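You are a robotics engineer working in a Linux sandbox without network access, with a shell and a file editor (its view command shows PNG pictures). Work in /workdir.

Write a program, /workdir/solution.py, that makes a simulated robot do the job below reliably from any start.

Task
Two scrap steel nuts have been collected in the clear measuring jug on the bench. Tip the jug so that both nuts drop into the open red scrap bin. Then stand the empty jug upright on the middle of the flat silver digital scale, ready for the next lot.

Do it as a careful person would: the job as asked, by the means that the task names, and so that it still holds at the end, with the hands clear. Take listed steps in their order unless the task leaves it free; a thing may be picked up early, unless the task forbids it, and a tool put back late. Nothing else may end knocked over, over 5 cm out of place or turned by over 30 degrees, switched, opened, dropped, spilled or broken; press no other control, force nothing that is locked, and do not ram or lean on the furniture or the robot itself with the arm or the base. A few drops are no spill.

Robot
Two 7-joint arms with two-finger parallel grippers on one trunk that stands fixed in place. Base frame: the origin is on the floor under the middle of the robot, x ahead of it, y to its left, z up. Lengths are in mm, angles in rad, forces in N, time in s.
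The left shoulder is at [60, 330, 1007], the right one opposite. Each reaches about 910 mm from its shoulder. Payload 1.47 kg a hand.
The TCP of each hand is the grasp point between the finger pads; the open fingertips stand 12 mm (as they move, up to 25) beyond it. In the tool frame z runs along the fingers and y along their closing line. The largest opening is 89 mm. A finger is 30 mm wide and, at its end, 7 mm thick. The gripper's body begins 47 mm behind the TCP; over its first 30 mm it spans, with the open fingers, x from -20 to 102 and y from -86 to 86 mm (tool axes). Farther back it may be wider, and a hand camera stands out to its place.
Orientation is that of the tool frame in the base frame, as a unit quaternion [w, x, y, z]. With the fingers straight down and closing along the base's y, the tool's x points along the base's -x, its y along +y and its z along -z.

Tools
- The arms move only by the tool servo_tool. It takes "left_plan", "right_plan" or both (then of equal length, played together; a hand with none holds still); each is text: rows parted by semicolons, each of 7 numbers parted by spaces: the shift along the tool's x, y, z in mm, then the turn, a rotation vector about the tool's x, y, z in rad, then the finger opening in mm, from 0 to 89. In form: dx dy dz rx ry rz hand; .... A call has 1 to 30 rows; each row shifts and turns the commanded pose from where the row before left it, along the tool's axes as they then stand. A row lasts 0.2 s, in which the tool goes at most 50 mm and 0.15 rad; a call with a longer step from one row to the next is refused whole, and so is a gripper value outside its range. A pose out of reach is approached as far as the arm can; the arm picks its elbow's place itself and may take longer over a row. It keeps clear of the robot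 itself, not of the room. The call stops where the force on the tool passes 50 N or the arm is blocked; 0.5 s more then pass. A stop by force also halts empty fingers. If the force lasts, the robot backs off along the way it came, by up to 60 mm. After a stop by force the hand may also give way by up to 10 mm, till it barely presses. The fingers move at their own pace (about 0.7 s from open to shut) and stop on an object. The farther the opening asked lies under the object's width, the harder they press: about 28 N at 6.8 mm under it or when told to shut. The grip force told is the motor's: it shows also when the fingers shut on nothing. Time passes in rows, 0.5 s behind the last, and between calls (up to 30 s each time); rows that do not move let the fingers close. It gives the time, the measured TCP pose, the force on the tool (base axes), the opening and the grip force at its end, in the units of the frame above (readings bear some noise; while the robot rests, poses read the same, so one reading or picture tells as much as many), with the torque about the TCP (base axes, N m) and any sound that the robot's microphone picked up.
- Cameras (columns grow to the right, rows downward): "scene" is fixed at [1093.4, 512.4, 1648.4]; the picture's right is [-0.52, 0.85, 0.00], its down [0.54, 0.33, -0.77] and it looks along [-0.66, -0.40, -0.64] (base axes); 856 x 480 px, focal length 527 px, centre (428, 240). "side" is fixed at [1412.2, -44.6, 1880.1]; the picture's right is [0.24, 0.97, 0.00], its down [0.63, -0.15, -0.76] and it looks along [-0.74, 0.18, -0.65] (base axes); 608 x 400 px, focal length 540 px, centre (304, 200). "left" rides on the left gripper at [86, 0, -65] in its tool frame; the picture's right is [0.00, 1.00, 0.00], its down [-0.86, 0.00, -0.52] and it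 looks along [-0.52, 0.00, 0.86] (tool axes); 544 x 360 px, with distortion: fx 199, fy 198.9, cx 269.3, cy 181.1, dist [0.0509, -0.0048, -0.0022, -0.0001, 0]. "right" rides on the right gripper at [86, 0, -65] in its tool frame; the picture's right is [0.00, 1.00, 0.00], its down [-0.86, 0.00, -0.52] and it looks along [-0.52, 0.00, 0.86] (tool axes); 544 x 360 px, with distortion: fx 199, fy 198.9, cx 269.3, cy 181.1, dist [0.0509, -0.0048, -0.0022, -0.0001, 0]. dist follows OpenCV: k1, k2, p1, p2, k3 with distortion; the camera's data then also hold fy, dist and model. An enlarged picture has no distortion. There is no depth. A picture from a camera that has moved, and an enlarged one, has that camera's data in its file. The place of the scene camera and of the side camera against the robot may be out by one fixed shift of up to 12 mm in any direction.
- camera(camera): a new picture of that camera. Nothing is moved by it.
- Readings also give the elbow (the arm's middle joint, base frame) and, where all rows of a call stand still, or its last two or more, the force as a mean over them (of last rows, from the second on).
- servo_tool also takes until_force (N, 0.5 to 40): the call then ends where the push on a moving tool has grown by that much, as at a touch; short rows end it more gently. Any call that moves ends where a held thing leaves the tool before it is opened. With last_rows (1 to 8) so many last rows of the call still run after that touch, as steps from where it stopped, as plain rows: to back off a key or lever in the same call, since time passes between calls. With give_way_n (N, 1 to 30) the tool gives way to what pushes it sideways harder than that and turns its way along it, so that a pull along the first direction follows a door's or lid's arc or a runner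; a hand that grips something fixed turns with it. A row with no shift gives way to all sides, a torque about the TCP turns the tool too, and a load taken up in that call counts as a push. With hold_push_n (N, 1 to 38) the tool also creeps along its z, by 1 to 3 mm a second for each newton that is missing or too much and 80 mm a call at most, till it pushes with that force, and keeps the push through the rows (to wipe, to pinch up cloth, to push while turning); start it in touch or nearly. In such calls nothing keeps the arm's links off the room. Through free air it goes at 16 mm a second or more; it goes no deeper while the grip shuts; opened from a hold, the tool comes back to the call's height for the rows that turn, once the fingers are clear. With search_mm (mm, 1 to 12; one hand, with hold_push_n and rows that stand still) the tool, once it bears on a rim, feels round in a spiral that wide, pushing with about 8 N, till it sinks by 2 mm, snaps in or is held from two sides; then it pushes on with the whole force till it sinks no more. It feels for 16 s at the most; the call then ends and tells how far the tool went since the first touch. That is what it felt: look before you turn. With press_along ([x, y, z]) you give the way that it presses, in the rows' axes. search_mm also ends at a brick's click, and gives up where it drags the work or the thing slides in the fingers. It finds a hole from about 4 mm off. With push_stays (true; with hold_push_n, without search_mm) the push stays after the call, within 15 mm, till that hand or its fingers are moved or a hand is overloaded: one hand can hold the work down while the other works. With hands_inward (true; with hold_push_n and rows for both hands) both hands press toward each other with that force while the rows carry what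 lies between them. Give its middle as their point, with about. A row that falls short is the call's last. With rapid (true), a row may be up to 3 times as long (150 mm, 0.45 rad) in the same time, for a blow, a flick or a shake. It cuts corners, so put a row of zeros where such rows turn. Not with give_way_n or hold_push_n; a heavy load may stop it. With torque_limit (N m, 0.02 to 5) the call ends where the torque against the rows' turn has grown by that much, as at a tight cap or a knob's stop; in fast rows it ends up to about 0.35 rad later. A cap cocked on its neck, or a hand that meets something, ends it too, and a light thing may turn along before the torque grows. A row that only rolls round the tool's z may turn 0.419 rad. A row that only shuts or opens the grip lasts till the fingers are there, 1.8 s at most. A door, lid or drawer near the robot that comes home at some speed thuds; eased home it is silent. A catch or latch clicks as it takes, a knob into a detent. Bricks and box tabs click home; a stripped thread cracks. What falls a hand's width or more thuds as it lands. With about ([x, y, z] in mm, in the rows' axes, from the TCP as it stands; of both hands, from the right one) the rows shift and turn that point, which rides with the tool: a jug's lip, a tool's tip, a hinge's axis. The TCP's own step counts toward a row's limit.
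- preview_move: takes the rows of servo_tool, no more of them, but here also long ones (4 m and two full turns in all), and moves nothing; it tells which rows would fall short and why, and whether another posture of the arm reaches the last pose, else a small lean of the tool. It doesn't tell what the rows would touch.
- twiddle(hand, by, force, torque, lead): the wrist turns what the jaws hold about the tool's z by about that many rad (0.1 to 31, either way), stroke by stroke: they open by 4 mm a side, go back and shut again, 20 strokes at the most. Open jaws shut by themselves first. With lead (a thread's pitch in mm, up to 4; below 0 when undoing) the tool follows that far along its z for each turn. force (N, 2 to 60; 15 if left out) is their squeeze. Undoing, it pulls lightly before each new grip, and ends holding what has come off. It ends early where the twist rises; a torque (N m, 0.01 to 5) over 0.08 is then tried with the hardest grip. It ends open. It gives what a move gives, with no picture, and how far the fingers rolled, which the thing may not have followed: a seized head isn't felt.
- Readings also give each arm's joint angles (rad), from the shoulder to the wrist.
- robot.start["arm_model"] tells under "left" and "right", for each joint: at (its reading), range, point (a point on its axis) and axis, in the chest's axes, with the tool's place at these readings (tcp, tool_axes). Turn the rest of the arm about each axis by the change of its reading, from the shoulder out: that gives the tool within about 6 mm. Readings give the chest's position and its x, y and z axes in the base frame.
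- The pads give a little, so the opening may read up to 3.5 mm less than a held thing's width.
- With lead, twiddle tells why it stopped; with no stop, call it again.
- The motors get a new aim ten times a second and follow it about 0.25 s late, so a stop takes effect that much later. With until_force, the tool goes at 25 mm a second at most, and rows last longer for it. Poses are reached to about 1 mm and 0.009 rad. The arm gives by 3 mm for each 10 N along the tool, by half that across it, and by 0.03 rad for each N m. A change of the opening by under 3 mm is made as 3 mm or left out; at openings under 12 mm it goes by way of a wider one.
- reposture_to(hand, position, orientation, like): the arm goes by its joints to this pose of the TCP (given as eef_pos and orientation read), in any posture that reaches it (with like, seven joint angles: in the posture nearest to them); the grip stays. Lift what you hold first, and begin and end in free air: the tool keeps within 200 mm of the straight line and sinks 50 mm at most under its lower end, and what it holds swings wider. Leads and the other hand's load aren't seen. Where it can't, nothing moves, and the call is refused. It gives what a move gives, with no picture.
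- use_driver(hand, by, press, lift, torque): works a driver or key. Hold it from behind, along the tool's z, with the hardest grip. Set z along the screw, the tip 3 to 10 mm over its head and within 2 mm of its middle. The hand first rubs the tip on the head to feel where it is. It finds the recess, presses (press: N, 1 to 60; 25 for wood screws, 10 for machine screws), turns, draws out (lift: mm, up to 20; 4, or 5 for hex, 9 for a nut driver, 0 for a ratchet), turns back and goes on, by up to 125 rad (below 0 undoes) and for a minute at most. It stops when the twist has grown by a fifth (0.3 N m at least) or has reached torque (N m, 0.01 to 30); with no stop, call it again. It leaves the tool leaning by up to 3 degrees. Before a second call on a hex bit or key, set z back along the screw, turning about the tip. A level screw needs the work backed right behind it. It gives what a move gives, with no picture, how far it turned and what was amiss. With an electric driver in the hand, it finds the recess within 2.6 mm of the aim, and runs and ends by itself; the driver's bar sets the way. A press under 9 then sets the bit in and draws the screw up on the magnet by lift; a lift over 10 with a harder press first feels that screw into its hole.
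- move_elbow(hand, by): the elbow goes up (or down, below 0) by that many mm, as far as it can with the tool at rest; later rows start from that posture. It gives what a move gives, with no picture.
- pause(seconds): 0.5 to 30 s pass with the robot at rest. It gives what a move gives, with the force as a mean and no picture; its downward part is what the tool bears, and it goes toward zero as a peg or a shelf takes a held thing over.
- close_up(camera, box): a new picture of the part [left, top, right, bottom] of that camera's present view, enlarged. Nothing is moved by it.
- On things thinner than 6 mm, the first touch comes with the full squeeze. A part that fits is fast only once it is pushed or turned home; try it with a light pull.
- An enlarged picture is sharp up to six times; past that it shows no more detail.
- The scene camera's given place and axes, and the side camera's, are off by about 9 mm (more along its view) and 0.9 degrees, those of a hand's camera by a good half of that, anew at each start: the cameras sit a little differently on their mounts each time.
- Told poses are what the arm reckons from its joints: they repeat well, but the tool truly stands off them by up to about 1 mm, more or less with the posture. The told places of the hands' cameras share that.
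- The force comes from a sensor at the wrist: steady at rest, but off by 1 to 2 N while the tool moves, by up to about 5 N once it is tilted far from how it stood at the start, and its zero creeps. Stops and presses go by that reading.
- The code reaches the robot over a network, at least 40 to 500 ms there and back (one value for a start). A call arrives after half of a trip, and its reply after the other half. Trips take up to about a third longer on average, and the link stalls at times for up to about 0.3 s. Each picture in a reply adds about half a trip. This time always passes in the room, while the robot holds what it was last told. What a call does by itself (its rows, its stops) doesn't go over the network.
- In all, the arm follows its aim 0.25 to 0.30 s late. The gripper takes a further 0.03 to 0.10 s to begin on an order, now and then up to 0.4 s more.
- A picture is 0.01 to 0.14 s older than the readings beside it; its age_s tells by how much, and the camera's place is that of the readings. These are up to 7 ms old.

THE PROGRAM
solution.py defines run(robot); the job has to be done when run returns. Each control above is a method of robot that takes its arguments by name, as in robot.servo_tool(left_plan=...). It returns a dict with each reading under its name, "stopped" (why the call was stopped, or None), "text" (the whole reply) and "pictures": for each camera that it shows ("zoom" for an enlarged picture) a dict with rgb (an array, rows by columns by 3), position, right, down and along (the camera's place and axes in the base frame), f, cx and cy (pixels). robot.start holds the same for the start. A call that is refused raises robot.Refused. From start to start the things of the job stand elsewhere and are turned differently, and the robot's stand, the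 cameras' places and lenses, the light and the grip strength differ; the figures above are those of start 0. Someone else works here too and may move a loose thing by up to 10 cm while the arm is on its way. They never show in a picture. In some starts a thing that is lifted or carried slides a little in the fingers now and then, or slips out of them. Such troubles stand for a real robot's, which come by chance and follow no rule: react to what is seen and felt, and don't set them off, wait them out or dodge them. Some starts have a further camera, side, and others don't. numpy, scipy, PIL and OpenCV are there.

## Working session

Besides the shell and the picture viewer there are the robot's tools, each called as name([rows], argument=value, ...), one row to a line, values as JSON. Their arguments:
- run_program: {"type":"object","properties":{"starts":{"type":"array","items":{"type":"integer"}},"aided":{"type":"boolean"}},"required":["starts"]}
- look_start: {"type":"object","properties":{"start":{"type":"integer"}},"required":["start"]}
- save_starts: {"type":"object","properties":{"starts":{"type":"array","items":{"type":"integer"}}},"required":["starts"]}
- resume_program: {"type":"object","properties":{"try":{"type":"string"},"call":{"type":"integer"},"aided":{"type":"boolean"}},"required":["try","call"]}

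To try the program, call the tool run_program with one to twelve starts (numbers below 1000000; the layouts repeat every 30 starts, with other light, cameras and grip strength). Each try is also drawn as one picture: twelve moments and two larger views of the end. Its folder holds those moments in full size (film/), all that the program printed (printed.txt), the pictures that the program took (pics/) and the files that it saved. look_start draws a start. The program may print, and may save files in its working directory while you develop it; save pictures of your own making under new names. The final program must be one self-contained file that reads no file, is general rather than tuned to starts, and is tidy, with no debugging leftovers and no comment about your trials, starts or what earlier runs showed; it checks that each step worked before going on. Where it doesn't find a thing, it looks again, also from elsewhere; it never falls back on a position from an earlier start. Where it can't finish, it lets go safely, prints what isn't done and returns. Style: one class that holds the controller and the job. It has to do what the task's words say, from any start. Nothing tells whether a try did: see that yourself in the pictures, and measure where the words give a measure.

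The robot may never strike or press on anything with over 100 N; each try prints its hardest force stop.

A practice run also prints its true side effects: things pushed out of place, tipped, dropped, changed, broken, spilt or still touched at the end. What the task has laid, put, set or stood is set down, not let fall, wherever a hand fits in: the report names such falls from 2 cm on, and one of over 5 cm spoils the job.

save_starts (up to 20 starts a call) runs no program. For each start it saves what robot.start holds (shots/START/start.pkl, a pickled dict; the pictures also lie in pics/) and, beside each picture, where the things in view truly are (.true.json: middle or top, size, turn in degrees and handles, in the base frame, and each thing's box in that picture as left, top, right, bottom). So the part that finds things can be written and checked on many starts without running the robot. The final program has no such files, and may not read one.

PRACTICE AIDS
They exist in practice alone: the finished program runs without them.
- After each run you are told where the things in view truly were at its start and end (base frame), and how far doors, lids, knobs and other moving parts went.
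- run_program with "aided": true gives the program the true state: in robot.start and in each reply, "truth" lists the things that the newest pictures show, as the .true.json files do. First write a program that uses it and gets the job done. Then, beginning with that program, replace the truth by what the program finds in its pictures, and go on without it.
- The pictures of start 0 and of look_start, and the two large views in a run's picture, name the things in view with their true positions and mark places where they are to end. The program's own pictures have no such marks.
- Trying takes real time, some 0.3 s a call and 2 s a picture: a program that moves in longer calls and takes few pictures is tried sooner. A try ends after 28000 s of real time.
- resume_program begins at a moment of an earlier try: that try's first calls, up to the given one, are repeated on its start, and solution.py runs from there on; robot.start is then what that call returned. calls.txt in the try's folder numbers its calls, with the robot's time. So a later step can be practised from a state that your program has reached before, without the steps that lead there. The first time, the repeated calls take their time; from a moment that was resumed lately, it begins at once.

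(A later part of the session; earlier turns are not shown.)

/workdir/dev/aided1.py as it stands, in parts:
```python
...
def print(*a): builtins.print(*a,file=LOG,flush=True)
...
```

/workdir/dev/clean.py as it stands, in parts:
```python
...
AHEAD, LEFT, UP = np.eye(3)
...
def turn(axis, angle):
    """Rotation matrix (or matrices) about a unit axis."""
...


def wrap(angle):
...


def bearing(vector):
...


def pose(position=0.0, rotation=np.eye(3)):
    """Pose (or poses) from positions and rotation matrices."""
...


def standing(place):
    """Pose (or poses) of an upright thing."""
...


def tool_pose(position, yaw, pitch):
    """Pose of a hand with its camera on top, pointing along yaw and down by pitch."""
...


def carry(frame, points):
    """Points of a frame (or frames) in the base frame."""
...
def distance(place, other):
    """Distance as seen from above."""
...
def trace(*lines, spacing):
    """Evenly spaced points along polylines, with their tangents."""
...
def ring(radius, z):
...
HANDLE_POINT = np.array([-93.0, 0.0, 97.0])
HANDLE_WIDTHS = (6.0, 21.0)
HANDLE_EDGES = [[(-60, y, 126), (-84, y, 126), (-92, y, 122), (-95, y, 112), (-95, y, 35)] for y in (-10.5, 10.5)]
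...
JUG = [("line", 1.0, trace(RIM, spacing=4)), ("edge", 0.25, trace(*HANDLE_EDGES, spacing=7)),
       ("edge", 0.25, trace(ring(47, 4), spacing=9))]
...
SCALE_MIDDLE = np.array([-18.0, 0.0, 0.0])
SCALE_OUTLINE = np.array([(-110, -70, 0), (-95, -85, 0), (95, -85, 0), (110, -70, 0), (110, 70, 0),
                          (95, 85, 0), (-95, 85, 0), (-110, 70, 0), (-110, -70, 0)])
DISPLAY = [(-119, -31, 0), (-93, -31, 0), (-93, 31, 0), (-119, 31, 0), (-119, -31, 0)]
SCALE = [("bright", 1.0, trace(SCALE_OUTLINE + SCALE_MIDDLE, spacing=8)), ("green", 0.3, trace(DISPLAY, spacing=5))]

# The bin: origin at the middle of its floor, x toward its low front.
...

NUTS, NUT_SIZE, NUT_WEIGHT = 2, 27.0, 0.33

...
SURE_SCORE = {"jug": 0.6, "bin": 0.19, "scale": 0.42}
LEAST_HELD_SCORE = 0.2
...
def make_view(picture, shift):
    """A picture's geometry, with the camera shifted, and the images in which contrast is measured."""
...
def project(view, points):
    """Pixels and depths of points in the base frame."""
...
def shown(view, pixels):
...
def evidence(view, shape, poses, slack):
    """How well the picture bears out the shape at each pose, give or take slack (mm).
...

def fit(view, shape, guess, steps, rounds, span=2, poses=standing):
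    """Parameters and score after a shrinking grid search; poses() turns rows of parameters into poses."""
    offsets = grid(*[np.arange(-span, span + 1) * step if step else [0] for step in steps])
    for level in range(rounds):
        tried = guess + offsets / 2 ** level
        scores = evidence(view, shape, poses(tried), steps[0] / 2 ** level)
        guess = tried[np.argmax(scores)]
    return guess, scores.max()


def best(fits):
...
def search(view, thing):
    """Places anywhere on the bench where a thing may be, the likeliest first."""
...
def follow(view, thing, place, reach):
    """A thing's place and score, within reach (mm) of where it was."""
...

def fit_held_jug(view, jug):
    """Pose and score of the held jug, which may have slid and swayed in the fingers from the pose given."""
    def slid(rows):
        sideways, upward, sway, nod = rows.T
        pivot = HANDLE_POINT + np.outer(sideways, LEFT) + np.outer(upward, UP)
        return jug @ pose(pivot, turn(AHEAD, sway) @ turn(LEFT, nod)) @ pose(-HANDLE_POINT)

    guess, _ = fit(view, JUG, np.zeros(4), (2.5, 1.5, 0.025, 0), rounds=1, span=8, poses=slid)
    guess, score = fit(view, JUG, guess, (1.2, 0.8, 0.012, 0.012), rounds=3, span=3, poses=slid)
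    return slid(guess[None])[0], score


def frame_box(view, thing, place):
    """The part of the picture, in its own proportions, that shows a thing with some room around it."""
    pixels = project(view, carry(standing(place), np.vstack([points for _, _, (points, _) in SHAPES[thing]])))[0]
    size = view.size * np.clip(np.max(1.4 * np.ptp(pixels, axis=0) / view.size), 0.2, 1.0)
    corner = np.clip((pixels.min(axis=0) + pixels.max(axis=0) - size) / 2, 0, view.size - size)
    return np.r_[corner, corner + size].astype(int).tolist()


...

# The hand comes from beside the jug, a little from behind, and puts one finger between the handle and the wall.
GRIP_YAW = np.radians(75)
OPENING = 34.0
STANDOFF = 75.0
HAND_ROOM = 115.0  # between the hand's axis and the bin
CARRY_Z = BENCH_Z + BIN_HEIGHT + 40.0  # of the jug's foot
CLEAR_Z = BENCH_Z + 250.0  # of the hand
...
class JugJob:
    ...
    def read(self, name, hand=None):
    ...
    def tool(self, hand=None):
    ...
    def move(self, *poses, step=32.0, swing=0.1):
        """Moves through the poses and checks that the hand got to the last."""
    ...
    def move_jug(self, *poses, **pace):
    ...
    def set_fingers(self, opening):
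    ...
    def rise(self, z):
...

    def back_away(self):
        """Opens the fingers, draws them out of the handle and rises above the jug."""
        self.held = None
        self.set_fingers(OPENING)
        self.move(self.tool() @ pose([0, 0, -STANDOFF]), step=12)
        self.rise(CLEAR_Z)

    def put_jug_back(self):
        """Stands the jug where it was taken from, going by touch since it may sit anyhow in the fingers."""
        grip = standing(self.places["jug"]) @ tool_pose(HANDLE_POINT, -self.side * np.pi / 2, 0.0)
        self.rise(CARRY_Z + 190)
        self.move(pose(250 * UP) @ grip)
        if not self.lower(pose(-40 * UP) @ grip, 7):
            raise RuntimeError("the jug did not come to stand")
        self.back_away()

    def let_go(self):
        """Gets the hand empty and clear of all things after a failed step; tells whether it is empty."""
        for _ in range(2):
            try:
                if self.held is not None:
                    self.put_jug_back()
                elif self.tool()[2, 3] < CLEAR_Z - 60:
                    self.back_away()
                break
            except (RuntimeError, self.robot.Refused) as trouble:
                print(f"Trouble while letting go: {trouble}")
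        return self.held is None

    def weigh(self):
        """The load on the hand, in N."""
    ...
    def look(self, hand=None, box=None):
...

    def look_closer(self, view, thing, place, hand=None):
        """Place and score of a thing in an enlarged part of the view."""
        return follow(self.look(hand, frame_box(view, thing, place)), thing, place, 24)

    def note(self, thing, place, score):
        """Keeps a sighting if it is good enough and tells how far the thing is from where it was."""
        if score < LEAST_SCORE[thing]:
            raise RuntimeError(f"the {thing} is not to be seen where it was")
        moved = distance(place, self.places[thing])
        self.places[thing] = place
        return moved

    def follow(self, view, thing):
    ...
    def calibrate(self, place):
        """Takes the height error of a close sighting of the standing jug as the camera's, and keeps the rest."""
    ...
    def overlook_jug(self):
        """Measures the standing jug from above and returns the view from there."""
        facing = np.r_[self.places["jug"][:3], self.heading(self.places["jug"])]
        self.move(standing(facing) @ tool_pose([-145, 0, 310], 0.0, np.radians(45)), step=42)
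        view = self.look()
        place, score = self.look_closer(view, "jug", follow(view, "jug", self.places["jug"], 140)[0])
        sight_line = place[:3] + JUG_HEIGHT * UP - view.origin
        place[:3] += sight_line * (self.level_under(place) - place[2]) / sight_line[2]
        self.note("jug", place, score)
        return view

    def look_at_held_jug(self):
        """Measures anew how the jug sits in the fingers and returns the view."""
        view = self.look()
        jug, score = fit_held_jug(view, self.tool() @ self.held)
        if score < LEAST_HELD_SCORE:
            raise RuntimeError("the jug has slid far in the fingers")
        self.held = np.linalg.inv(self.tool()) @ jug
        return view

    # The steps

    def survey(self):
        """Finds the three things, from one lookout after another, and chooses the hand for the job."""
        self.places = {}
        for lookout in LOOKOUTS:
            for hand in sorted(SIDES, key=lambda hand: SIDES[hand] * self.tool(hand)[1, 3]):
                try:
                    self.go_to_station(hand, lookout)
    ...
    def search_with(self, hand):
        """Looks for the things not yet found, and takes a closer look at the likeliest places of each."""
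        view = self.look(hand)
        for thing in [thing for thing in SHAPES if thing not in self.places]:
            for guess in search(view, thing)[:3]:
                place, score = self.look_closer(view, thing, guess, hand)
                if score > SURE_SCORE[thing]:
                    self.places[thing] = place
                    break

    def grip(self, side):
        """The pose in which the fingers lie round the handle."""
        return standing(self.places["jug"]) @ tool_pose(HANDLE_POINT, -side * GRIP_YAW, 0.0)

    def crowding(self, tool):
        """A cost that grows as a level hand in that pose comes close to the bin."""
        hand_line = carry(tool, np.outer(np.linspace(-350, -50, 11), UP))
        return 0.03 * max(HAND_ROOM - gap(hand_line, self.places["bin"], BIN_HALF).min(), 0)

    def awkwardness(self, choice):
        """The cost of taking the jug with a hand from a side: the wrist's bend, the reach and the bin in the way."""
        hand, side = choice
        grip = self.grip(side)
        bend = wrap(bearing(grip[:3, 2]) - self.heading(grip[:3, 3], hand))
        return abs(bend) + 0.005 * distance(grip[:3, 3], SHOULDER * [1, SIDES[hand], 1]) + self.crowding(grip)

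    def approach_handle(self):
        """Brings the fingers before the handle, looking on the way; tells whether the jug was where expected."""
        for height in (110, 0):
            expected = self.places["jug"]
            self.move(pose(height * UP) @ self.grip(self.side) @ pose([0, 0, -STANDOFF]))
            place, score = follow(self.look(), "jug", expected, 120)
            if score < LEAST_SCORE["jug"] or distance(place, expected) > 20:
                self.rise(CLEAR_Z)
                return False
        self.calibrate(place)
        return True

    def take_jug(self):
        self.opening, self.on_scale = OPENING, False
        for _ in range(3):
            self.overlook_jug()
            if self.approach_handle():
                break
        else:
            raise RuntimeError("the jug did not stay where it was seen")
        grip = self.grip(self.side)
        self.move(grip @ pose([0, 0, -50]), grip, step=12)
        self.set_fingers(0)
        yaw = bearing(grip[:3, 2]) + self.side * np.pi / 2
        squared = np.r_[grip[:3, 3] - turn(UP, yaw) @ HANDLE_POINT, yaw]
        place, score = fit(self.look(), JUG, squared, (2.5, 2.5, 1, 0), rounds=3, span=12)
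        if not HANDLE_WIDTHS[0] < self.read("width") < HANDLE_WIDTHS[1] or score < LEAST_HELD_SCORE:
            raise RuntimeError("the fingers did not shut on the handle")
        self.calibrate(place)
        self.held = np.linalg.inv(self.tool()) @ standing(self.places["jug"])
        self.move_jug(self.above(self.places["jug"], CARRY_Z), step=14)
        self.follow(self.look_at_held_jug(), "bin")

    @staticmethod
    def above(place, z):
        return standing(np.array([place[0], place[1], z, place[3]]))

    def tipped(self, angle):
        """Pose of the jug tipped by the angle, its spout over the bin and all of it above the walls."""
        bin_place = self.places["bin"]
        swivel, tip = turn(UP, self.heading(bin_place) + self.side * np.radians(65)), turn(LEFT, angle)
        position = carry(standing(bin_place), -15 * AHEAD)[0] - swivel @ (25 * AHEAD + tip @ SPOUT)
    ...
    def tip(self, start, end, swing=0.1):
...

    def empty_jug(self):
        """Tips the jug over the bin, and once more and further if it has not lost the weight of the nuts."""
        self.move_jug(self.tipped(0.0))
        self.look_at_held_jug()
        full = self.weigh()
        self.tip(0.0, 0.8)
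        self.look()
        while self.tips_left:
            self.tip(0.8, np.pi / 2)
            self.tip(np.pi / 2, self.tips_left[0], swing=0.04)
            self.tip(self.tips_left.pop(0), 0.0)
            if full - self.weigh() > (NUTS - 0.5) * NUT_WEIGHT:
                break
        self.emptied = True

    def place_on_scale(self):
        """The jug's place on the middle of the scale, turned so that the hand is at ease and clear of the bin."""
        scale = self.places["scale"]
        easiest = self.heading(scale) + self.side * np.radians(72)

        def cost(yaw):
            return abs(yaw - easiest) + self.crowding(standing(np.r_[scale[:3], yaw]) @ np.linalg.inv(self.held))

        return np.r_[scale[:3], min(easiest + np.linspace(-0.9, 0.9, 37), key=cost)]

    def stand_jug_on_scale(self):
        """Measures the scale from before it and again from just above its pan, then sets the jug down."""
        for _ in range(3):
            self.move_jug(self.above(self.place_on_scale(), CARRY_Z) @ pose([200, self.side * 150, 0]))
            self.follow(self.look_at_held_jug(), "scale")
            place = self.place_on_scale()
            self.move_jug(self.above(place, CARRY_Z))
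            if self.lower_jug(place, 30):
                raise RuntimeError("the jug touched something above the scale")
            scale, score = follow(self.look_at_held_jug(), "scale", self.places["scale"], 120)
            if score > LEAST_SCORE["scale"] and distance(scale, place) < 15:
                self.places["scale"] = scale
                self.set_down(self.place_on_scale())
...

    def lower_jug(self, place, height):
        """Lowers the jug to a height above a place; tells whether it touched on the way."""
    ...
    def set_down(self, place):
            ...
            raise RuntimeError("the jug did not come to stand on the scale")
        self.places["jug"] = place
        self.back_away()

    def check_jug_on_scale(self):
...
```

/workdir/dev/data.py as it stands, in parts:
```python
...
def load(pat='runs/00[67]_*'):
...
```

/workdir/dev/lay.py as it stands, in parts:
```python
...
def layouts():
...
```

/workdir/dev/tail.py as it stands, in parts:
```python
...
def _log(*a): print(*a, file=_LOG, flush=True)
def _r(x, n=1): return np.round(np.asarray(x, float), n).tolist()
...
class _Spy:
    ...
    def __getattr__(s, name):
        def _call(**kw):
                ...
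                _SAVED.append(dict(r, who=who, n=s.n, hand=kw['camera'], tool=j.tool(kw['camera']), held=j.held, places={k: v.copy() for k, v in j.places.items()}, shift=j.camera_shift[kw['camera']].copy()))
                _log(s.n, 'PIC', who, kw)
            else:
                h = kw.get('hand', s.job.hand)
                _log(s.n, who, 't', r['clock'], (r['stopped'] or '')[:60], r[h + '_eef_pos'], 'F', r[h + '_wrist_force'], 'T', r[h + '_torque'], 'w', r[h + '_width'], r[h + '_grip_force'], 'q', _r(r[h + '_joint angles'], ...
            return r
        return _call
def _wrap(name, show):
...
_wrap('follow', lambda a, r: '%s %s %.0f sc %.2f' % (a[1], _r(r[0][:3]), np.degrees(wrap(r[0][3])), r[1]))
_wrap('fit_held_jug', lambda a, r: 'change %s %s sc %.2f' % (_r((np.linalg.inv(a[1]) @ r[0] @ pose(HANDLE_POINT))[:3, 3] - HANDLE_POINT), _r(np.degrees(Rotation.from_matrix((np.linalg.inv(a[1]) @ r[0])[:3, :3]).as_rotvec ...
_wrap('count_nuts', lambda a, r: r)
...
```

View /workdir/dev/v.png

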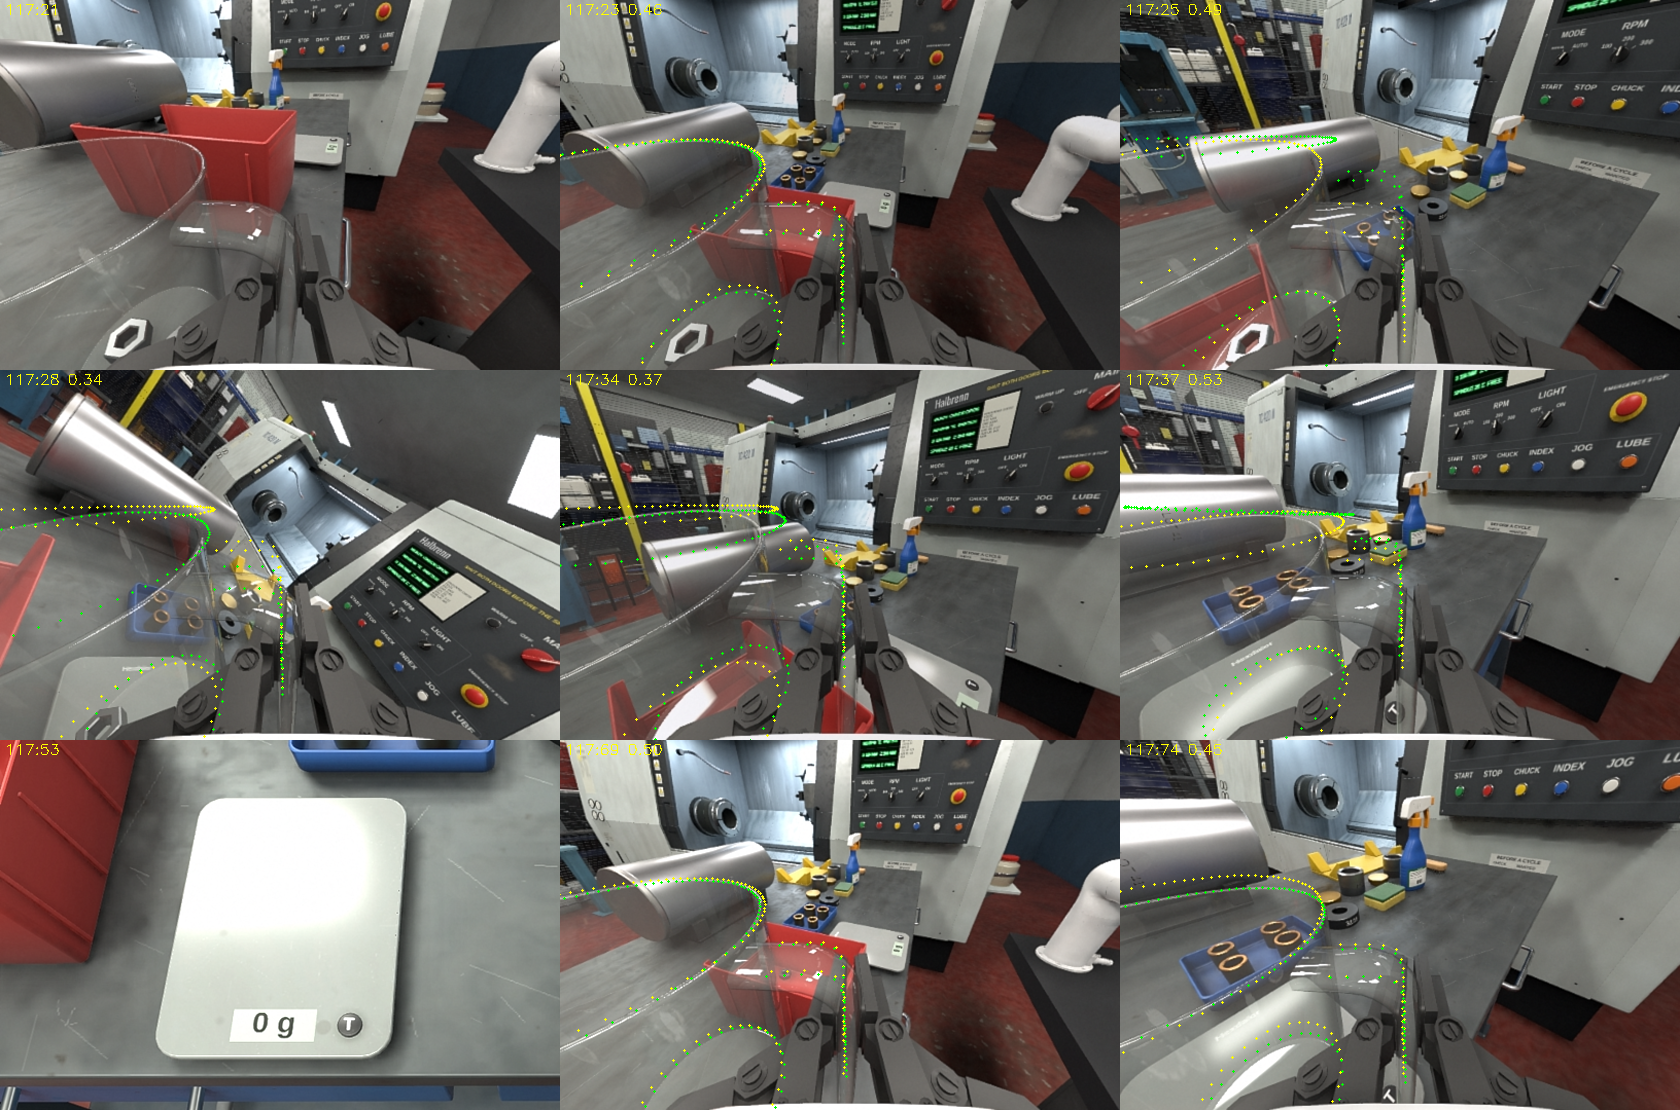

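```bash
cd /workdir && cat > dev/e12.py <<'EOF'
import sys,pickle,glob; sys.path.insert(0,'/workdir/dev')
import clean; from clean import *
from lay import layouts
LAY=layouts()
def circle(c,r): return ring(r,0)+[c[0],c[1],0]
O=("bright", 1.0, trace(SCALE_OUTLINE + SCALE_MIDDLE, spacing=8))
shapes={'old':[O,("green", 0.3, trace(DISPLAY, spacing=5))],
 'edge':[O,("edge", 0.15, trace(DISPLAY, spacing=5)),("edge",0.15,trace(circle((-104,-55),9),spacing=3))],
 'both':[O,("green", 0.15, trace(DISPLAY, spacing=5)),("bright",0.2,trace(circle((-104,-55),9.5)[::-1],spacing=3))]}
res={k:{'wide':[],'zoom':[],'top':[]} for k in shapes}
for run in sorted(glob.glob('/workdir/runs/01[0468]_*')):
    s=int(run.split('start')[-1]); true=LAY[s%30]['scale']
    try: L=pickle.load(open(run+'/saved.pkl','rb'))
    except Exception: continue
    for r in L[:9]+[r for r in L if r['who'].startswith('check_jug')][:1]:
        if not r['who'].startswith(('survey','check')): continue
        v=make_view(list(r['pictures'].values())[0],r['tool'][:3,:3]@r['shift'])
        px=project(v,carry(standing(true),SCALE_OUTLINE+SCALE_MIDDLE))[0]
        if not shown(v,px).all(): continue
        flip=true+np.r_[2*turn(UP,true[3])@SCALE_MIDDLE,np.pi]
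        for k,sh in shapes.items():
            a=fit(v,sh,true,(4,4,0,.03),4,3)[1]; b=fit(v,sh,flip,(4,4,0,.03),4,3)[1]
            res[k]['top' if r['who'].startswith('check') else 'zoom' if 'zoom' in r['pictures'] else 'wide'].append((a-b,a,s))
for k in res:
    for w,x in res[k].items():
        x=np.array(sorted(x)); print(k,w,len(x),'margin low',x[:4,0].round(2),x[:4,2].astype(int),'median %.2f'%np.median(x[:,0]),'score min %.2f'%x[:,1].min())
EOF
python3 dev/e12.py
```

```text
old wide 61 margin low [-0.04 -0.04  0.08  0.11] [117 117 106 111] median 0.14 score min 0.62
old zoom 54 margin low [0.03 0.03 0.03 0.04] [113 113 120 128] median 0.11 score min 0.50
old top 25 margin low [0.11 0.12 0.12 0.12] [123 105 125 127] median 0.14 score min 0.66
edge wide 61 margin low [0.09 0.1  0.1  0.1 ] [126 126 122 125] median 0.13 score min 0.65
edge zoom 54 margin low [0.06 0.07 0.07 0.07] [113 110 113 128] median 0.14 score min 0.58
edge top 25 margin low [0.13 0.15 0.15 0.16] [123 124 107 102] median 0.19 score min 0.70
both wide 61 margin low [0.08 0.08 0.14 0.14] [117 117 126 118] median 0.19 score min 0.65
both zoom 54 margin low [0.09 0.09 0.1  0.1 ] [113 113 128 120] median 0.18 score min 0.56
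both top 25 margin low [0.17 0.17 0.18 0.2 ] [102 123 107 120] median 0.21 score min 0.72
```

```bash
cd /workdir && cat > dev/ed.py <<'EOF'
s=open('/workdir/dev/clean.py').read()
def rep(a,b):
    global s
    assert s.count(a)==1,(s.count(a),a); s=s.replace(a,b)
def between(a,b,new):
    global s
    assert s.count(a)==1,(s.count(a),a); i=s.index(a); j=s.index(b,i); s=s[:i]+new+s[j:]
def done():
    open('/workdir/dev/clean.py','w').write(s); open('/workdir/solution.py','w').write(s+open('/workdir/dev/tail.py').read())
    compile(s,'x','exec')
EOF
python3 - <<'EOF'
t=open('/workdir/dev/tail.py').read()
t='\n'.join(l for l in t.split('\n') if not l.startswith("_wrap('fit_held_jug'"))
t=t.replace("""                _log(s.n, 'PIC', who, kw)
""","""                _log(s.n, 'PIC', who, kw)
                for x in r.get('truth') or []:
                    if x['name'] == 'measuring jug' and j.held is not None:
                        m = j.tool() @ j.held; c = carry(m, np.array([[-15, 0, 72.0]]))[0]
                        _log('     = truth minus belief (jug axes)', _r((np.array(x['centre']) - c) @ m[:3, :3]), 'yaw %.0f' % np.degrees(wrap(np.radians(x['yaw'] + 180) - bearing(m[:3, 0]))), 'tilt', x['tilt'])
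""")
open('/workdir/dev/tail.py','w').write(t)
exec(open('/workdir/dev/ed.py').read())
rep('''SCALE = [("bright", 1.0, trace(SCALE_OUTLINE + SCALE_MIDDLE, spacing=8)), ("green", 0.3, trace(DISPLAY, spacing=5))]
''','''TARE_BUTTON = ring(9.5, 0)[::-1] + [-104, -55, 0]
SCALE = [("bright", 1.0, trace(SCALE_OUTLINE + SCALE_MIDDLE, spacing=8)), ("green", 0.15, trace(DISPLAY, spacing=5)),
         ("bright", 0.2, trace(TARE_BUTTON, spacing=3))]
''')
between("def fit_held_jug(","def frame_box(","")
between("def fit(view","    offsets = grid",'''def fit(view, shape, guess, steps, rounds, span=2):
    """Place and score of a shape after a shrinking grid search around a guess."""
''')
rep("evidence(view, shape, poses(tried), steps[0] / 2 ** level)","evidence(view, shape, standing(tried), steps[0] / 2 ** level)")
between("    def look_closer(","    def note(",'''    def look_closer(self, view, thing, guesses, hand=None):
        """Place and score of a thing in an enlarged part of the view, from guesses that lie close together."""
        zoom = self.look(hand, frame_box(view, thing, guesses[0]))
        return best(follow(zoom, thing, guess, 24) for guess in guesses)

''')
rep('''self.look_closer(view, "jug", follow(view, "jug", self.places["jug"], 140)[0])''','''self.look_closer(view, "jug", [follow(view, "jug", self.places["jug"], 140)[0]])''')
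rep('''            for guess in search(view, thing)[:3]:
                place, score = self.look_closer(view, thing, guess, hand)
                if score > SURE_SCORE[thing]:
''','''            guesses = search(view, thing)
            for guess in guesses[:3]:
                alike = [other for other in guesses if distance(other, guess) < 50]
                place, score = self.look_closer(view, thing, alike, hand)
                if score > SURE_SCORE[thing]:
''')
between("    def look_at_held_jug(","    # The steps","")
between("# The hand comes from beside","STANDOFF =",'''# The hand comes from beside the jug and puts one finger between the handle and the wall. It goes in askew
# and with its fingers wide, then squares up with them narrow, which keeps its knuckles off the wall.
SKEW = np.radians(15)
WIDE, NARROW = 34.0, 19.0
''')
rep("HANDLE_WIDTHS = (6.0, 21.0)","HANDLE_LEAN, HANDLE_WIDTHS = np.radians(-3), (6.0, 17.0)")
s=s.replace("OPENING","WIDE")
between("    def back_away(self):","    def let_go(",'''    def back_away(self):
        """Opens the fingers, draws them out of the handle and rises above the jug."""
        self.held = None
        self.set_fingers(NARROW)
        self.move(self.tool() @ pose([0, 0, -STANDOFF]), step=10)
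        self.rise(CLEAR_Z)

    def put_jug_back(self):
        """Stands the jug where it was taken from, going by touch since it may have slid in the fingers."""
        self.rise(CARRY_Z + 130)
        self.move_jug(self.above(self.places["jug"], CARRY_Z + 30))
        if not self.lower_jug(self.places["jug"], -35):
            raise RuntimeError("the jug did not come to stand")
        self.back_away()

''')
between("    def grip(self, side):","    def crowding(",'''    def grip(self, side, skew=0.0):
        """The pose in which the fingers lie round the handle."""
        handle = standing(self.places["jug"]) @ pose(HANDLE_POINT, turn(LEFT, HANDLE_LEAN))
        return handle @ tool_pose(0.0, -side * (np.pi / 2 - skew), 0.0)

''')
rep("        grip = self.grip(side)\n","        grip = self.grip(side, SKEW)\n")
rep("self.grip(self.side) @ pose([0, 0, -STANDOFF])","self.grip(self.side, SKEW) @ pose([0, 0, -STANDOFF])")
between("        grip = self.grip(self.side)\n","    @staticmethod",'''        self.move(*(self.grip(self.side, SKEW) @ pose([0, 0, -back]) for back in (48, 8)), step=12)
        self.set_fingers(NARROW)
        self.move(self.grip(self.side), swing=0.06)
        self.set_fingers(0)
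        place, score = fit(self.look(), JUG, self.places["jug"], (1.5, 1.5, 0.5, 0), rounds=2, span=8)
        if not HANDLE_WIDTHS[0] < self.read("width") < HANDLE_WIDTHS[1] or score < LEAST_HELD_SCORE:
            raise RuntimeError("the fingers did not shut on the handle")
        self.calibrate(place)
        self.held = np.linalg.inv(self.tool()) @ standing(self.places["jug"])
        self.move_jug(self.above(self.places["jug"], CARRY_Z), step=14)
        self.follow(self.look(), "bin")

''')
between("    def empty_jug(self):","    def place_on_scale(",'''    def empty_jug(self):
        """Tips the jug over the bin, and once more and further if it has not got lighter."""
        full = self.weigh()
        while self.tips_left:
            self.tip(0.0, np.pi / 2)
            self.tip(np.pi / 2, self.tips_left[0], swing=0.04)
            self.tip(self.tips_left.pop(0), 0.0)
            if full - self.weigh() > NUTS * NUT_WEIGHT / 2:
                break
        self.emptied = True

''')
rep('''        """Measures the scale from before it and again from just above its pan, then sets the jug down."""
        for _ in range(3):
            self.move_jug(self.above(self.place_on_scale(), CARRY_Z) @ pose([200, self.side * 150, 0]))
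            self.follow(self.look_at_held_jug(), "scale")
''','''        """Measures the scale from just above its pan, then sets the jug down."""
        for _ in range(3):
''')
rep('follow(self.look_at_held_jug(), "scale", self.places["scale"], 120)','follow(self.look(), "scale", self.places["scale"], 120)')
rep('''        self.places["jug"] = place
        self.back_away()
''','''        self.look()
        self.places["jug"] = place
        self.back_away()
''')
rep("NUT_WEIGHT = 2, 27.0, 0.33","NUT_WEIGHT = 2, 27.0, 0.38")
done()
EOF
```

```text
(no output)
```

run_program(starts=[117,118,128,105,126,125], aided=true)

```text
start 117: the program ran to its end; ended at 335 s after 189 calls; force stops 0; side effects: none; picture: runs/019_start117/film.png
truly, at the start (base frame, mm): measuring jug middle [635.0, 394.0, 922.0], turned 180.0 degrees; scrap bin middle [721.0, 209.0, 912.0], turned 91.0 degrees; M16 nut middle [630.0, 394.0, 860.0], turned -90.0 degrees; M16 nut middle [670.0, 394.0, 860.0], turned -90.0 degrees; kitchen scale pan top [658.0, -16.0, 868.0], turned -90.0 degrees
truly, at the end (base frame, mm): measuring jug middle [675.0, -45.0, 940.0], turned -142.0 degrees; scrap bin middle [721.0, 209.0, 912.0], turned 91.0 degrees; M16 nut middle [718.0, 162.0, 860.0], turned -99.0 degrees; M16 nut middle [759.0, 206.0, 866.0], turned 93.0 degrees; kitchen scale pan top [658.0, -16.0, 868.0], turned -90.0 degrees; kitchen scale tare button middle [554.0, -71.0, 869.0], slid to -0.0 (shut 0.0, open 2.0); kitchen scale middle [640.0, -16.0, 859.0], turned -90.0 degrees; small bronze bush middle [820.0, -46.0, 871.0], turned -90.0 degrees; large bronze bush middle [820.0, -121.0, 871.0], turned -50.0 degrees; blue bush tray middle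 [845.0, -86.0, 865.0], turned -90.0 degrees; small bronze bush middle [870.0, -46.0, 871.0], turned -70.0 degrees; large bronze bush middle [870.0, -121.0, 871.0], turned -30.0 degrees; ring gauge middle [850.0, -246.0, 862.0], turned -90.0 degrees; left bench drawer middle [697.0, 167.0, 734.0], slid to 0.0 (shut 0.0, open 400.0)
truly, parts that move: kitchen scale tare button slides from 0 (shut) to 2 (open) mm: -0 at the start, -0 to -0 on the way, -0 at the end; left bench drawer slides from 0 (shut) to 400 (open) mm: 0 at the start, 0 to 0 on the way, 0 at the end
Trouble: the arm could not reach its goal
Trouble: the bin is not to be seen where it was
Trouble: the bin is not to be seen where it was
Trouble: the bin is not to be seen where it was
Trouble: the bin is not to be seen where it was
Not done: the nuts were not both seen in the bin.
Not done: the jug is not centred on the scale.

start 118: the program ran to its end; ended at 183 s after 92 calls; force stops 0; side effects: none; picture: runs/019_start118/film.png
truly, at the start (base frame, mm): measuring jug middle [635.0, 453.0, 922.0], turned 180.0 degrees; scrap bin middle [615.0, 260.0, 912.0], turned 88.0 degrees; M16 nut middle [630.0, 453.0, 860.0], turned -90.0 degrees; M16 nut middle [670.0, 453.0, 860.0], turned -90.0 degrees; kitchen scale pan top [658.0, 43.0, 868.0], turned -90.0 degrees; kitchen scale tare button middle [554.0, -12.0, 869.0], slid to -0.0 (shut 0.0, open 2.0)
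truly, at the end (base frame, mm): measuring jug middle [646.0, 32.0, 940.0], turned -133.0 degrees; scrap bin middle [615.0, 260.0, 912.0], turned 88.0 degrees; M16 nut middle [582.0, 316.0, 860.0], turned -94.0 degrees; M16 nut middle [612.0, 290.0, 866.0], turned -171.0 degrees; kitchen scale pan top [658.0, 43.0, 868.0], turned -90.0 degrees; kitchen scale middle [640.0, 43.0, 859.0], turned -90.0 degrees; kitchen scale tare button middle [554.0, -12.0, 869.0], slid to -0.0 (shut 0.0, open 2.0)
truly, parts that move: kitchen scale tare button slides from 0 (shut) to 2 (open) mm: -0 at the start, -0 to -0 on the way, -0 at the end; left bench drawer slides from 0 (shut) to 400 (open) mm: 0 at the start, 0 to 0 on the way, 0 at the end
Trouble: the scale did not stay where it was seen
Both nuts lie in the bin.
The jug stands on the scale.

start 128: the program ran to its end; ended at 84 s after 44 calls; force stops 0; side effects: none; picture: runs/019_start128/film.png
truly, at the start (base frame, mm): measuring jug middle [635.0, 378.0, 922.0], turned 180.0 degrees; scrap bin middle [695.0, 181.0, 912.0], turned -70.0 degrees; M16 nut middle [630.0, 378.0, 860.0], turned -90.0 degrees; M16 nut middle [670.0, 378.0, 860.0], turned -90.0 degrees; kitchen scale pan top [658.0, -32.0, 868.0], turned -90.0 degrees; kitchen scale tare button middle [554.0, -87.0, 869.0], slid to -0.0 (shut 0.0, open 2.0)
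truly, at the end (base frame, mm): measuring jug middle [645.0, -42.0, 940.0], turned -137.0 degrees; scrap bin middle [695.0, 182.0, 912.0], turned -70.0 degrees; M16 nut middle [746.0, 246.0, 860.0], turned 25.0 degrees; M16 nut middle [631.0, 183.0, 860.0], turned 94.0 degrees; kitchen scale pan top [658.0, -32.0, 868.0], turned -90.0 degrees; kitchen scale middle [640.0, -32.0, 859.0], turned -90.0 degrees; kitchen scale tare button middle [554.0, -87.0, 869.0], slid to -0.0 (shut 0.0, open 2.0); small bronze bush middle [820.0, -62.0, 871.0], turned -90.0 degrees
truly, parts that move: kitchen scale tare button slides from 0 (shut) to 2 (open) mm: -0 at the start, -0 to -0 on the way, -0 at the end; left bench drawer slides from 0 (shut) to 400 (open) mm: 0 at the start, 0 to 0 on the way, 0 at the end
Both nuts lie in the bin.
The jug stands on the scale.

start 105: the program ran to its end; ended at 107 s after 48 calls; force stops 0; side effects: none; picture: runs/019_start105/film.png
truly, at the start (base frame, mm): measuring jug middle [685.0, 452.0, 922.0], turned 180.0 degrees; scrap bin middle [750.0, 242.0, 912.0], turned -90.0 degrees; M16 nut middle [680.0, 452.0, 860.0], turned -90.0 degrees; M16 nut middle [720.0, 452.0, 860.0], turned -90.0 degrees; kitchen scale pan top [708.0, 42.0, 868.0], turned -90.0 degrees
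truly, at the end (base frame, mm): measuring jug middle [698.0, 38.0, 940.0], turned -137.0 degrees; scrap bin middle [750.0, 242.0, 912.0], turned -90.0 degrees; M16 nut middle [814.0, 296.0, 860.0], turned 11.0 degrees; M16 nut middle [783.0, 285.0, 866.0], turned -99.0 degrees; kitchen scale pan top [708.0, 42.0, 868.0], turned -90.0 degrees; kitchen scale middle [690.0, 42.0, 859.0], turned -90.0 degrees; kitchen scale tare button middle [604.0, -13.0, 869.0], slid to -0.0 (shut 0.0, open 2.0); small bronze bush middle [870.0, 12.0, 871.0], turned -90.0 degrees
truly, parts that move: left bench drawer slides from 0 (shut) to 400 (open) mm: 0 at the start, 0 to 0 on the way, 0 at the end; kitchen scale tare button slides from 0 (shut) to 2 (open) mm: -0 at the start, -0 to -0 on the way, -0 at the end
Both nuts lie in the bin.
The jug stands on the scale.

start 126: the program ran to its end; ended at 138 s after 102 calls; force stops 0; side effects: none; picture: runs/019_start126/film.png
truly, at the start (base frame, mm): measuring jug middle [487.0, 129.0, 922.0], turned -135.0 degrees; scrap bin middle [704.0, 99.0, 912.0], turned -49.0 degrees; M16 nut middle [483.0, 125.0, 860.0], turned -45.0 degrees; M16 nut middle [511.0, 153.0, 860.0], turned -45.0 degrees; kitchen scale pan top [793.0, -145.0, 868.0], turned -45.0 degrees
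truly, at the end (base frame, mm): measuring jug middle [487.0, 129.0, 922.0], turned -135.0 degrees; scrap bin middle [704.0, 99.0, 912.0], turned -49.0 degrees; M16 nut middle [483.0, 125.0, 860.0], turned -45.0 degrees; M16 nut middle [511.0, 153.0, 860.0], turned -45.0 degrees; kitchen scale pan top [793.0, -145.0, 868.0], turned -45.0 degrees
truly, parts that move: left bench drawer slides from 0 (shut) to 400 (open) mm: 0 at the start, 0 to 0 on the way, 0 at the end
Trouble: the arm could not reach its goal
Trouble while letting go: the arm could not reach its goal
Trouble while letting go: the arm could not reach its goal
Trouble: the arm could not reach its goal
Trouble: the arm could not reach its goal
Trouble: the arm could not reach its goal
Trouble: the arm could not reach its goal
Not done: the nuts were not both seen in the bin.
Not done: the jug is not centred on the scale.

start 125: the program ran to its end; ended at 250 s after 120 calls; force stops 0; side effects: jug is still touched; picture: runs/019_start125/film.png
truly, at the start (base frame, mm): measuring jug middle [635.0, 173.0, 922.0], turned 180.0 degrees; scrap bin middle [722.0, -13.0, 912.0], turned 74.0 degrees; M16 nut middle [630.0, 173.0, 860.0], turned -90.0 degrees; M16 nut middle [670.0, 173.0, 860.0], turned -90.0 degrees; kitchen scale pan top [658.0, -237.0, 868.0], turned -90.0 degrees; kitchen scale tare button middle [554.0, -292.0, 869.0], slid to -0.0 (shut 0.0, open 2.0)
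truly, at the end (base frame, mm): measuring jug middle [656.0, -205.0, 1110.0], turned -139.0 degrees; scrap bin middle [715.0, -37.0, 912.0], turned 84.0 degrees; M16 nut middle [737.0, -49.0, 860.0], turned 154.0 degrees; M16 nut middle [807.0, -5.0, 860.0], turned 100.0 degrees; kitchen scale pan top [658.0, -237.0, 868.0], turned -90.0 degrees; kitchen scale tare button middle [554.0, -292.0, 869.0], slid to -0.0 (shut 0.0, open 2.0); kitchen scale middle [640.0, -237.0, 859.0], turned -90.0 degrees; small bronze bush middle [820.0, -267.0, 871.0], turned -90.0 degrees; large bronze bush middle [820.0, -342.0, 871.0], turned -50.0 degrees; blue bush tray middle [845.0, -307.0, 865.0], turned -90.0 degrees; small bronze bush middle [870.0, -267.0, 871.0], turned -70.0 degrees; large bronze bush middle [870.0, -342.0, 871.0], turned -30.0 degrees; ring gauge middle [850.0, -467.0, 862.0], turned -90.0 degrees
truly, parts that move: kitchen scale tare button slides from 0 (shut) to 2 (open) mm: -0 at the start, -0 to -0 on the way, -0 at the end; left bench drawer slides from 0 (shut) to 400 (open) mm: 0 at the start, 0 to 0 on the way, 0 at the end
Trouble: the arm could not reach its goal
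Trouble: the bin is not to be seen where it was
Trouble: the arm could not reach its goal
Trouble while letting go: the arm could not reach its goal
Trouble: the arm could not reach its goal
Trouble while letting go: the arm could not reach its goal
Trouble while letting go: the arm could not reach its goal
Not done: the nuts were not both seen in the bin.
Not done: the jug is not centred on the scale.
```

```bash
cd /workdir && sed -i 's#| cut -c1#| sed "s/ T \\[[^]]*\\]//; s/ F \\[[^,]*,[^,]*,\\([^]]*\\)\\]/ Fz \\1/; s/\\.[0-9],/,/g" | cut -c1#' dev/l.sh; sed -i 's#; s/\\\\\.\[0-9\],/,/g" | cut#" | cut#' dev/l.sh; cat > dev/l.sh <<'EOF'
#!/usr/bin/env python3
import sys,glob,re
run=sorted(glob.glob('/workdir/runs/*_start'+sys.argv[1]))[-1]; a,b=int(sys.argv[2]),int(sys.argv[3]); n=0
for l in open(run+'/log.txt'):
    m=re.match(r'(\d+) ',l)
    if m: n=int(m[1])
    if not a<=n<=b or ' PIC ' in l: continue
    m=re.match(r'(\d+) (\S+) t (\S+) (.*?)\[(.*?)\] F \[(.*?)\] T \[(.*?)\] w (\S+) \S+ q \[(.*?)\] (.*)',l)
    if not m: print(' ',l.strip().replace(', ',',').replace('.0,',',').replace('minus belief (jug axes) ','')); continue
    who=[w for w in m[2].split('/') if w not in('move','servo','move_jug')][-1]; f=lambda s,p: ' '.join(p%float(x) for x in s.split(','))
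    print(m[1],who[:9],m[3],m[4][:48].replace('stopped in row','STOP').replace('(left hand): ',''),f(m[5],'%.0f'),'F',f(m[6],'%.1f') if 'F' in sys.argv else m[6].split(',')[-1].strip(),*(['T',f(m[7],'%.2f')] if 'F' in sys.argv else []),'w',m[8],'q',f(m[9],'%.1f'),m[10])
EOF
dev/l.sh 117 17 45; echo; dev/l.sh 125 14 36; echo; dev/l.sh 126 8 18
```

```text
17 approach_ 29.9   540 463 946 F 0.1 w 34.4 q 1.4 -1.7 -1.6 1.8 -0.1 1.3 -1.6 
  = follow jug [647.8,387.6,848.5] 1 sc 0.79
19 take_jug 32.8   552 393 947 F 0.1 w 34.4 q 1.4 -1.7 -1.6 2.0 -0.2 1.0 -1.6 
20 set_finge 33.9   553 393 947 F 0.0 w 19.1 q 1.4 -1.7 -1.6 2.0 -0.2 1.0 -1.6 
21 take_jug 35.6   554 385 947 F -0.4 w 19.1 q 1.6 -1.7 -1.6 1.7 -0.1 1.4 -1.6 
22 set_finge 36.8   554 385 947 F 0.1 w 9.7 q 1.6 -1.7 -1.6 1.7 -0.1 1.4 -1.6 
  = fit grip [648.6,377.1,846.8] from [647.8,387.6,850.0] sc 0.55
24 take_jug 40.3   554 385 1112 F -2.5 w 9.7 q 1.6 -1.5 -1.4 1.7 0.0 1.4 -1.4 
  = truth [1.4,9.4,1.0] yaw -2 tilt 0
  = follow bin [722,203.2,850.0] 2 sc 0.14
26 weigh 43.1   554 386 1112 F -2.5 w 9.7 q 1.6 -1.5 -1.4 1.7 0.0 1.4 -1.4 
27 tip 49.6   657 150 1161 F -1.8 w 9.7 q 2.3 -1.5 -1.1 2.1 0.8 -0.8 -0.6 
28 tip 53.5   709 222 1163 F -1.3 w 9.7 q 2.2 -1.6 -1.0 1.9 1.1 -0.7 -0.6 thud
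29 tip 59.4   588 56 1112 F -1.2 w 9.7 q 2.3 -1.1 -1.5 2.4 0.2 -1.0 -1.2 
30 weigh 61.0   588 56 1112 F -1.2 w 9.7 q 2.3 -1.1 -1.5 2.4 0.2 -1.0 -1.2 
31 stand_jug 62.6   587 -68 1112 F -1.2 w 9.7 q 2.6 -1.1 -1.6 2.2 0.2 -0.8 -1.3 
32 lower 68.5   587 -67 995 F -1.3 w 9.7 q 2.7 -1.4 -1.8 2.2 -0.1 -0.9 -1.3 
  = truth [1.5,7.9,-1.7] yaw -2 tilt 5
  = follow scale [660,-23,868.0] 1 sc 0.22
34 set_down 70.3   583 -77 991 F -1.4 w 9.7 q 2.7 -1.4 -1.8 2.2 -0.1 -0.9 -1.3 
35 lower 72.5 STOP 7 the force on the t 583 -77 970 F -0.5 w 9.7 q 2.7 -1.4 -1.8 2.2 -0.2 -0.9 -1.3 
  = truth [1.9,8,-1.8] yaw -2 tilt 5
37 set_finge 73.8   582 -77 970 F 0.2 w 18.9 q 2.7 -1.4 -1.8 2.2 -0.2 -0.9 -1.3 
38 back_away 76.2   533 -21 970 F 0.1 w 18.9 q 2.5 -1.4 -1.8 2.5 -0.2 -1.0 -1.3 
39 rise 77.9   532 -22 1100 F 0.2 w 18.9 q 2.4 -1.1 -1.5 2.5 0.1 -0.9 -1.2 
40 overlook_ 80.8   534 51 1179 F 0.4 w 18.9 q 2.7 -0.6 -1.5 1.4 2.1 -1.1 -2.5 
  = follow jug [662.5,-22,864.5] 43 sc 0.57
  = follow jug [654.8,-18,876.0] 44 sc 0.69
  = follow scale [660,-23,868.0] 0 sc 0.68
43 check_nut 85.4   598 152 1174 F 0.5 w 18.9 q 3.1 -0.9 -1.4 0.7 1.7 -1.7 -2.7 
44 go_to_sta 91.2   400 200 1249 F 0.4 w 18.9 q 0.5 -0.9 0.0 2.3 -0.5 0.9 0.7 

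14 approach_ 25.7   539 238 946 F 0.5 w 33.6 q 1.5 -1.8 -1.7 2.4 -0.3 0.6 -1.6 
  = follow jug [651.6,154.7,848.5] 2 sc 0.78
16 take_jug 29.2   557 160 947 F 0.2 w 33.6 q 1.7 -1.8 -1.7 2.4 -0.3 0.3 -1.5 
17 set_finge 30.6   557 160 947 F 0.2 w 18.8 q 1.7 -1.8 -1.7 2.4 -0.3 0.3 -1.5 
18 take_jug 32.4   558 152 947 F 0.2 w 18.8 q 1.8 -1.8 -1.6 2.1 -0.2 0.7 -1.6 
19 set_finge 33.7   559 152 947 F 0.2 w 9.6 q 1.8 -1.8 -1.6 2.1 -0.2 0.7 -1.6 
  = fit grip [650.9,138.2,850.2] from [651.6,154.7,850.0] sc 0.42
21 take_jug 37.7   558 153 1112 F -2.2 w 9.6 q 1.9 -1.6 -1.4 2.1 -0.1 0.7 -1.3 
  = truth [4.4,17.6,0.9] yaw -6 tilt 1
  = follow bin [725.5,-30.5,850.0] -18 sc 0.12
23 weigh 41.1   558 153 1112 F -2.0 w 9.6 q 1.9 -1.6 -1.4 2.1 -0.1 0.7 -1.3 
24 tip 47.4   644 -55 1159 F -2.2 w 9.2 q 2.6 -1.4 -1.2 1.9 0.7 -0.6 -0.5 
25 tip 51.5   714 -4 1161 F -1.7 w 9.2 q 2.6 -1.2 -1.4 1.6 1.2 -0.3 -0.3 thud, thud
26 tip 57.4   550 -124 1112 F -1.6 w 9.2 q 2.8 -1.0 -1.6 2.1 0.1 -0.8 -1.1 
27 weigh 59.2   550 -123 1112 F -1.5 w 9.2 q 2.8 -1.0 -1.6 2.1 0.1 -0.8 -1.1 
28 stand_jug 60.8   564 -223 1112 F -1.5 w 9.2 q 3.1 -1.2 -1.6 1.8 0.2 -0.7 -1.4 
29 rise 62.1   564 -223 1145 F -1.7 w 9.2 q 3.1 -1.1 -1.6 1.8 0.3 -0.6 -1.4 
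30 put_jug_b 66.2   560 152 1143 F -1.7 w 9.6 q 1.9 -1.4 -1.3 2.1 0.1 0.7 -1.4 
31 lower 73.9   560 152 1010 F -1.3 w 9.6 q 1.8 -1.6 -1.6 2.1 -0.0 0.7 -1.6 
32 lower 77.9 STOP 16 the force on the  560 153 952 F -0.3 w 9.6 q 1.9 -1.6 -1.7 2.1 -0.0 0.7 -1.7 
33 set_finge 79.2   560 153 952 F 0.2 w 18.8 q 1.9 -1.6 -1.7 2.1 -0.0 0.7 -1.7 
34 back_away 81.7   559 229 952 F 0.1 w 18.8 q 1.7 -1.6 -1.7 2.0 -0.0 0.9 -1.7 
35 rise 83.6   559 228 1100 F 0.0 w 18.8 q 1.7 -1.5 -1.4 2.0 0.1 0.9 -1.5 
36 go_to_sta 87.2   400 200 1250 F -0.2 w 18.8 q 0.5 -0.9 0.1 2.3 -0.5 0.9 0.7 

8 go_to_sta 14.3   300 -420 1330 F 0.3 w 89.0 q 0.2 -1.0 -0.1 2.0 -0.3 1.5 0.2 
9 overlook_ 15.9   354 199 1172 F 0.2 w 33.9 q 0.8 -1.1 -0.2 2.6 -0.4 0.9 0.3 
  = follow jug [492.5,139.5,846.0] 47 sc 0.84
  = follow jug [491.2,139.2,847.0] 46 sc 0.93
12 approach_ 20.1   360 111 1056 F 0.7 w 33.9 q 1.1 -1.2 -0.6 3.1 -2.7 0.7 2.1 
  = follow jug [498,138.8,844.5] 46 sc 0.71
14 approach_ 22.4   361 109 964 F 0.3 w 33.9 q 0.6 -0.7 0.3 3.2 -2.8 1.0 3.1 
15 set_finge 23.4   361 109 965 F 0.3 w 18.9 q 0.6 -0.6 0.3 3.2 -2.8 1.0 3.1 
16 back_away 24.2   361 109 965 F 0.2 w 18.9 q 0.6 -0.6 0.3 3.2 -2.8 1.0 3.1 
17 set_finge 25.0   361 109 965 F 0.3 w 18.9 q 0.6 -0.6 0.3 3.2 -2.8 1.0 3.1 
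18 back_away 25.8   360 108 965 F 0.3 w 18.9 q 0.6 -0.7 0.3 3.2 -2.8 1.0 3.1 
```

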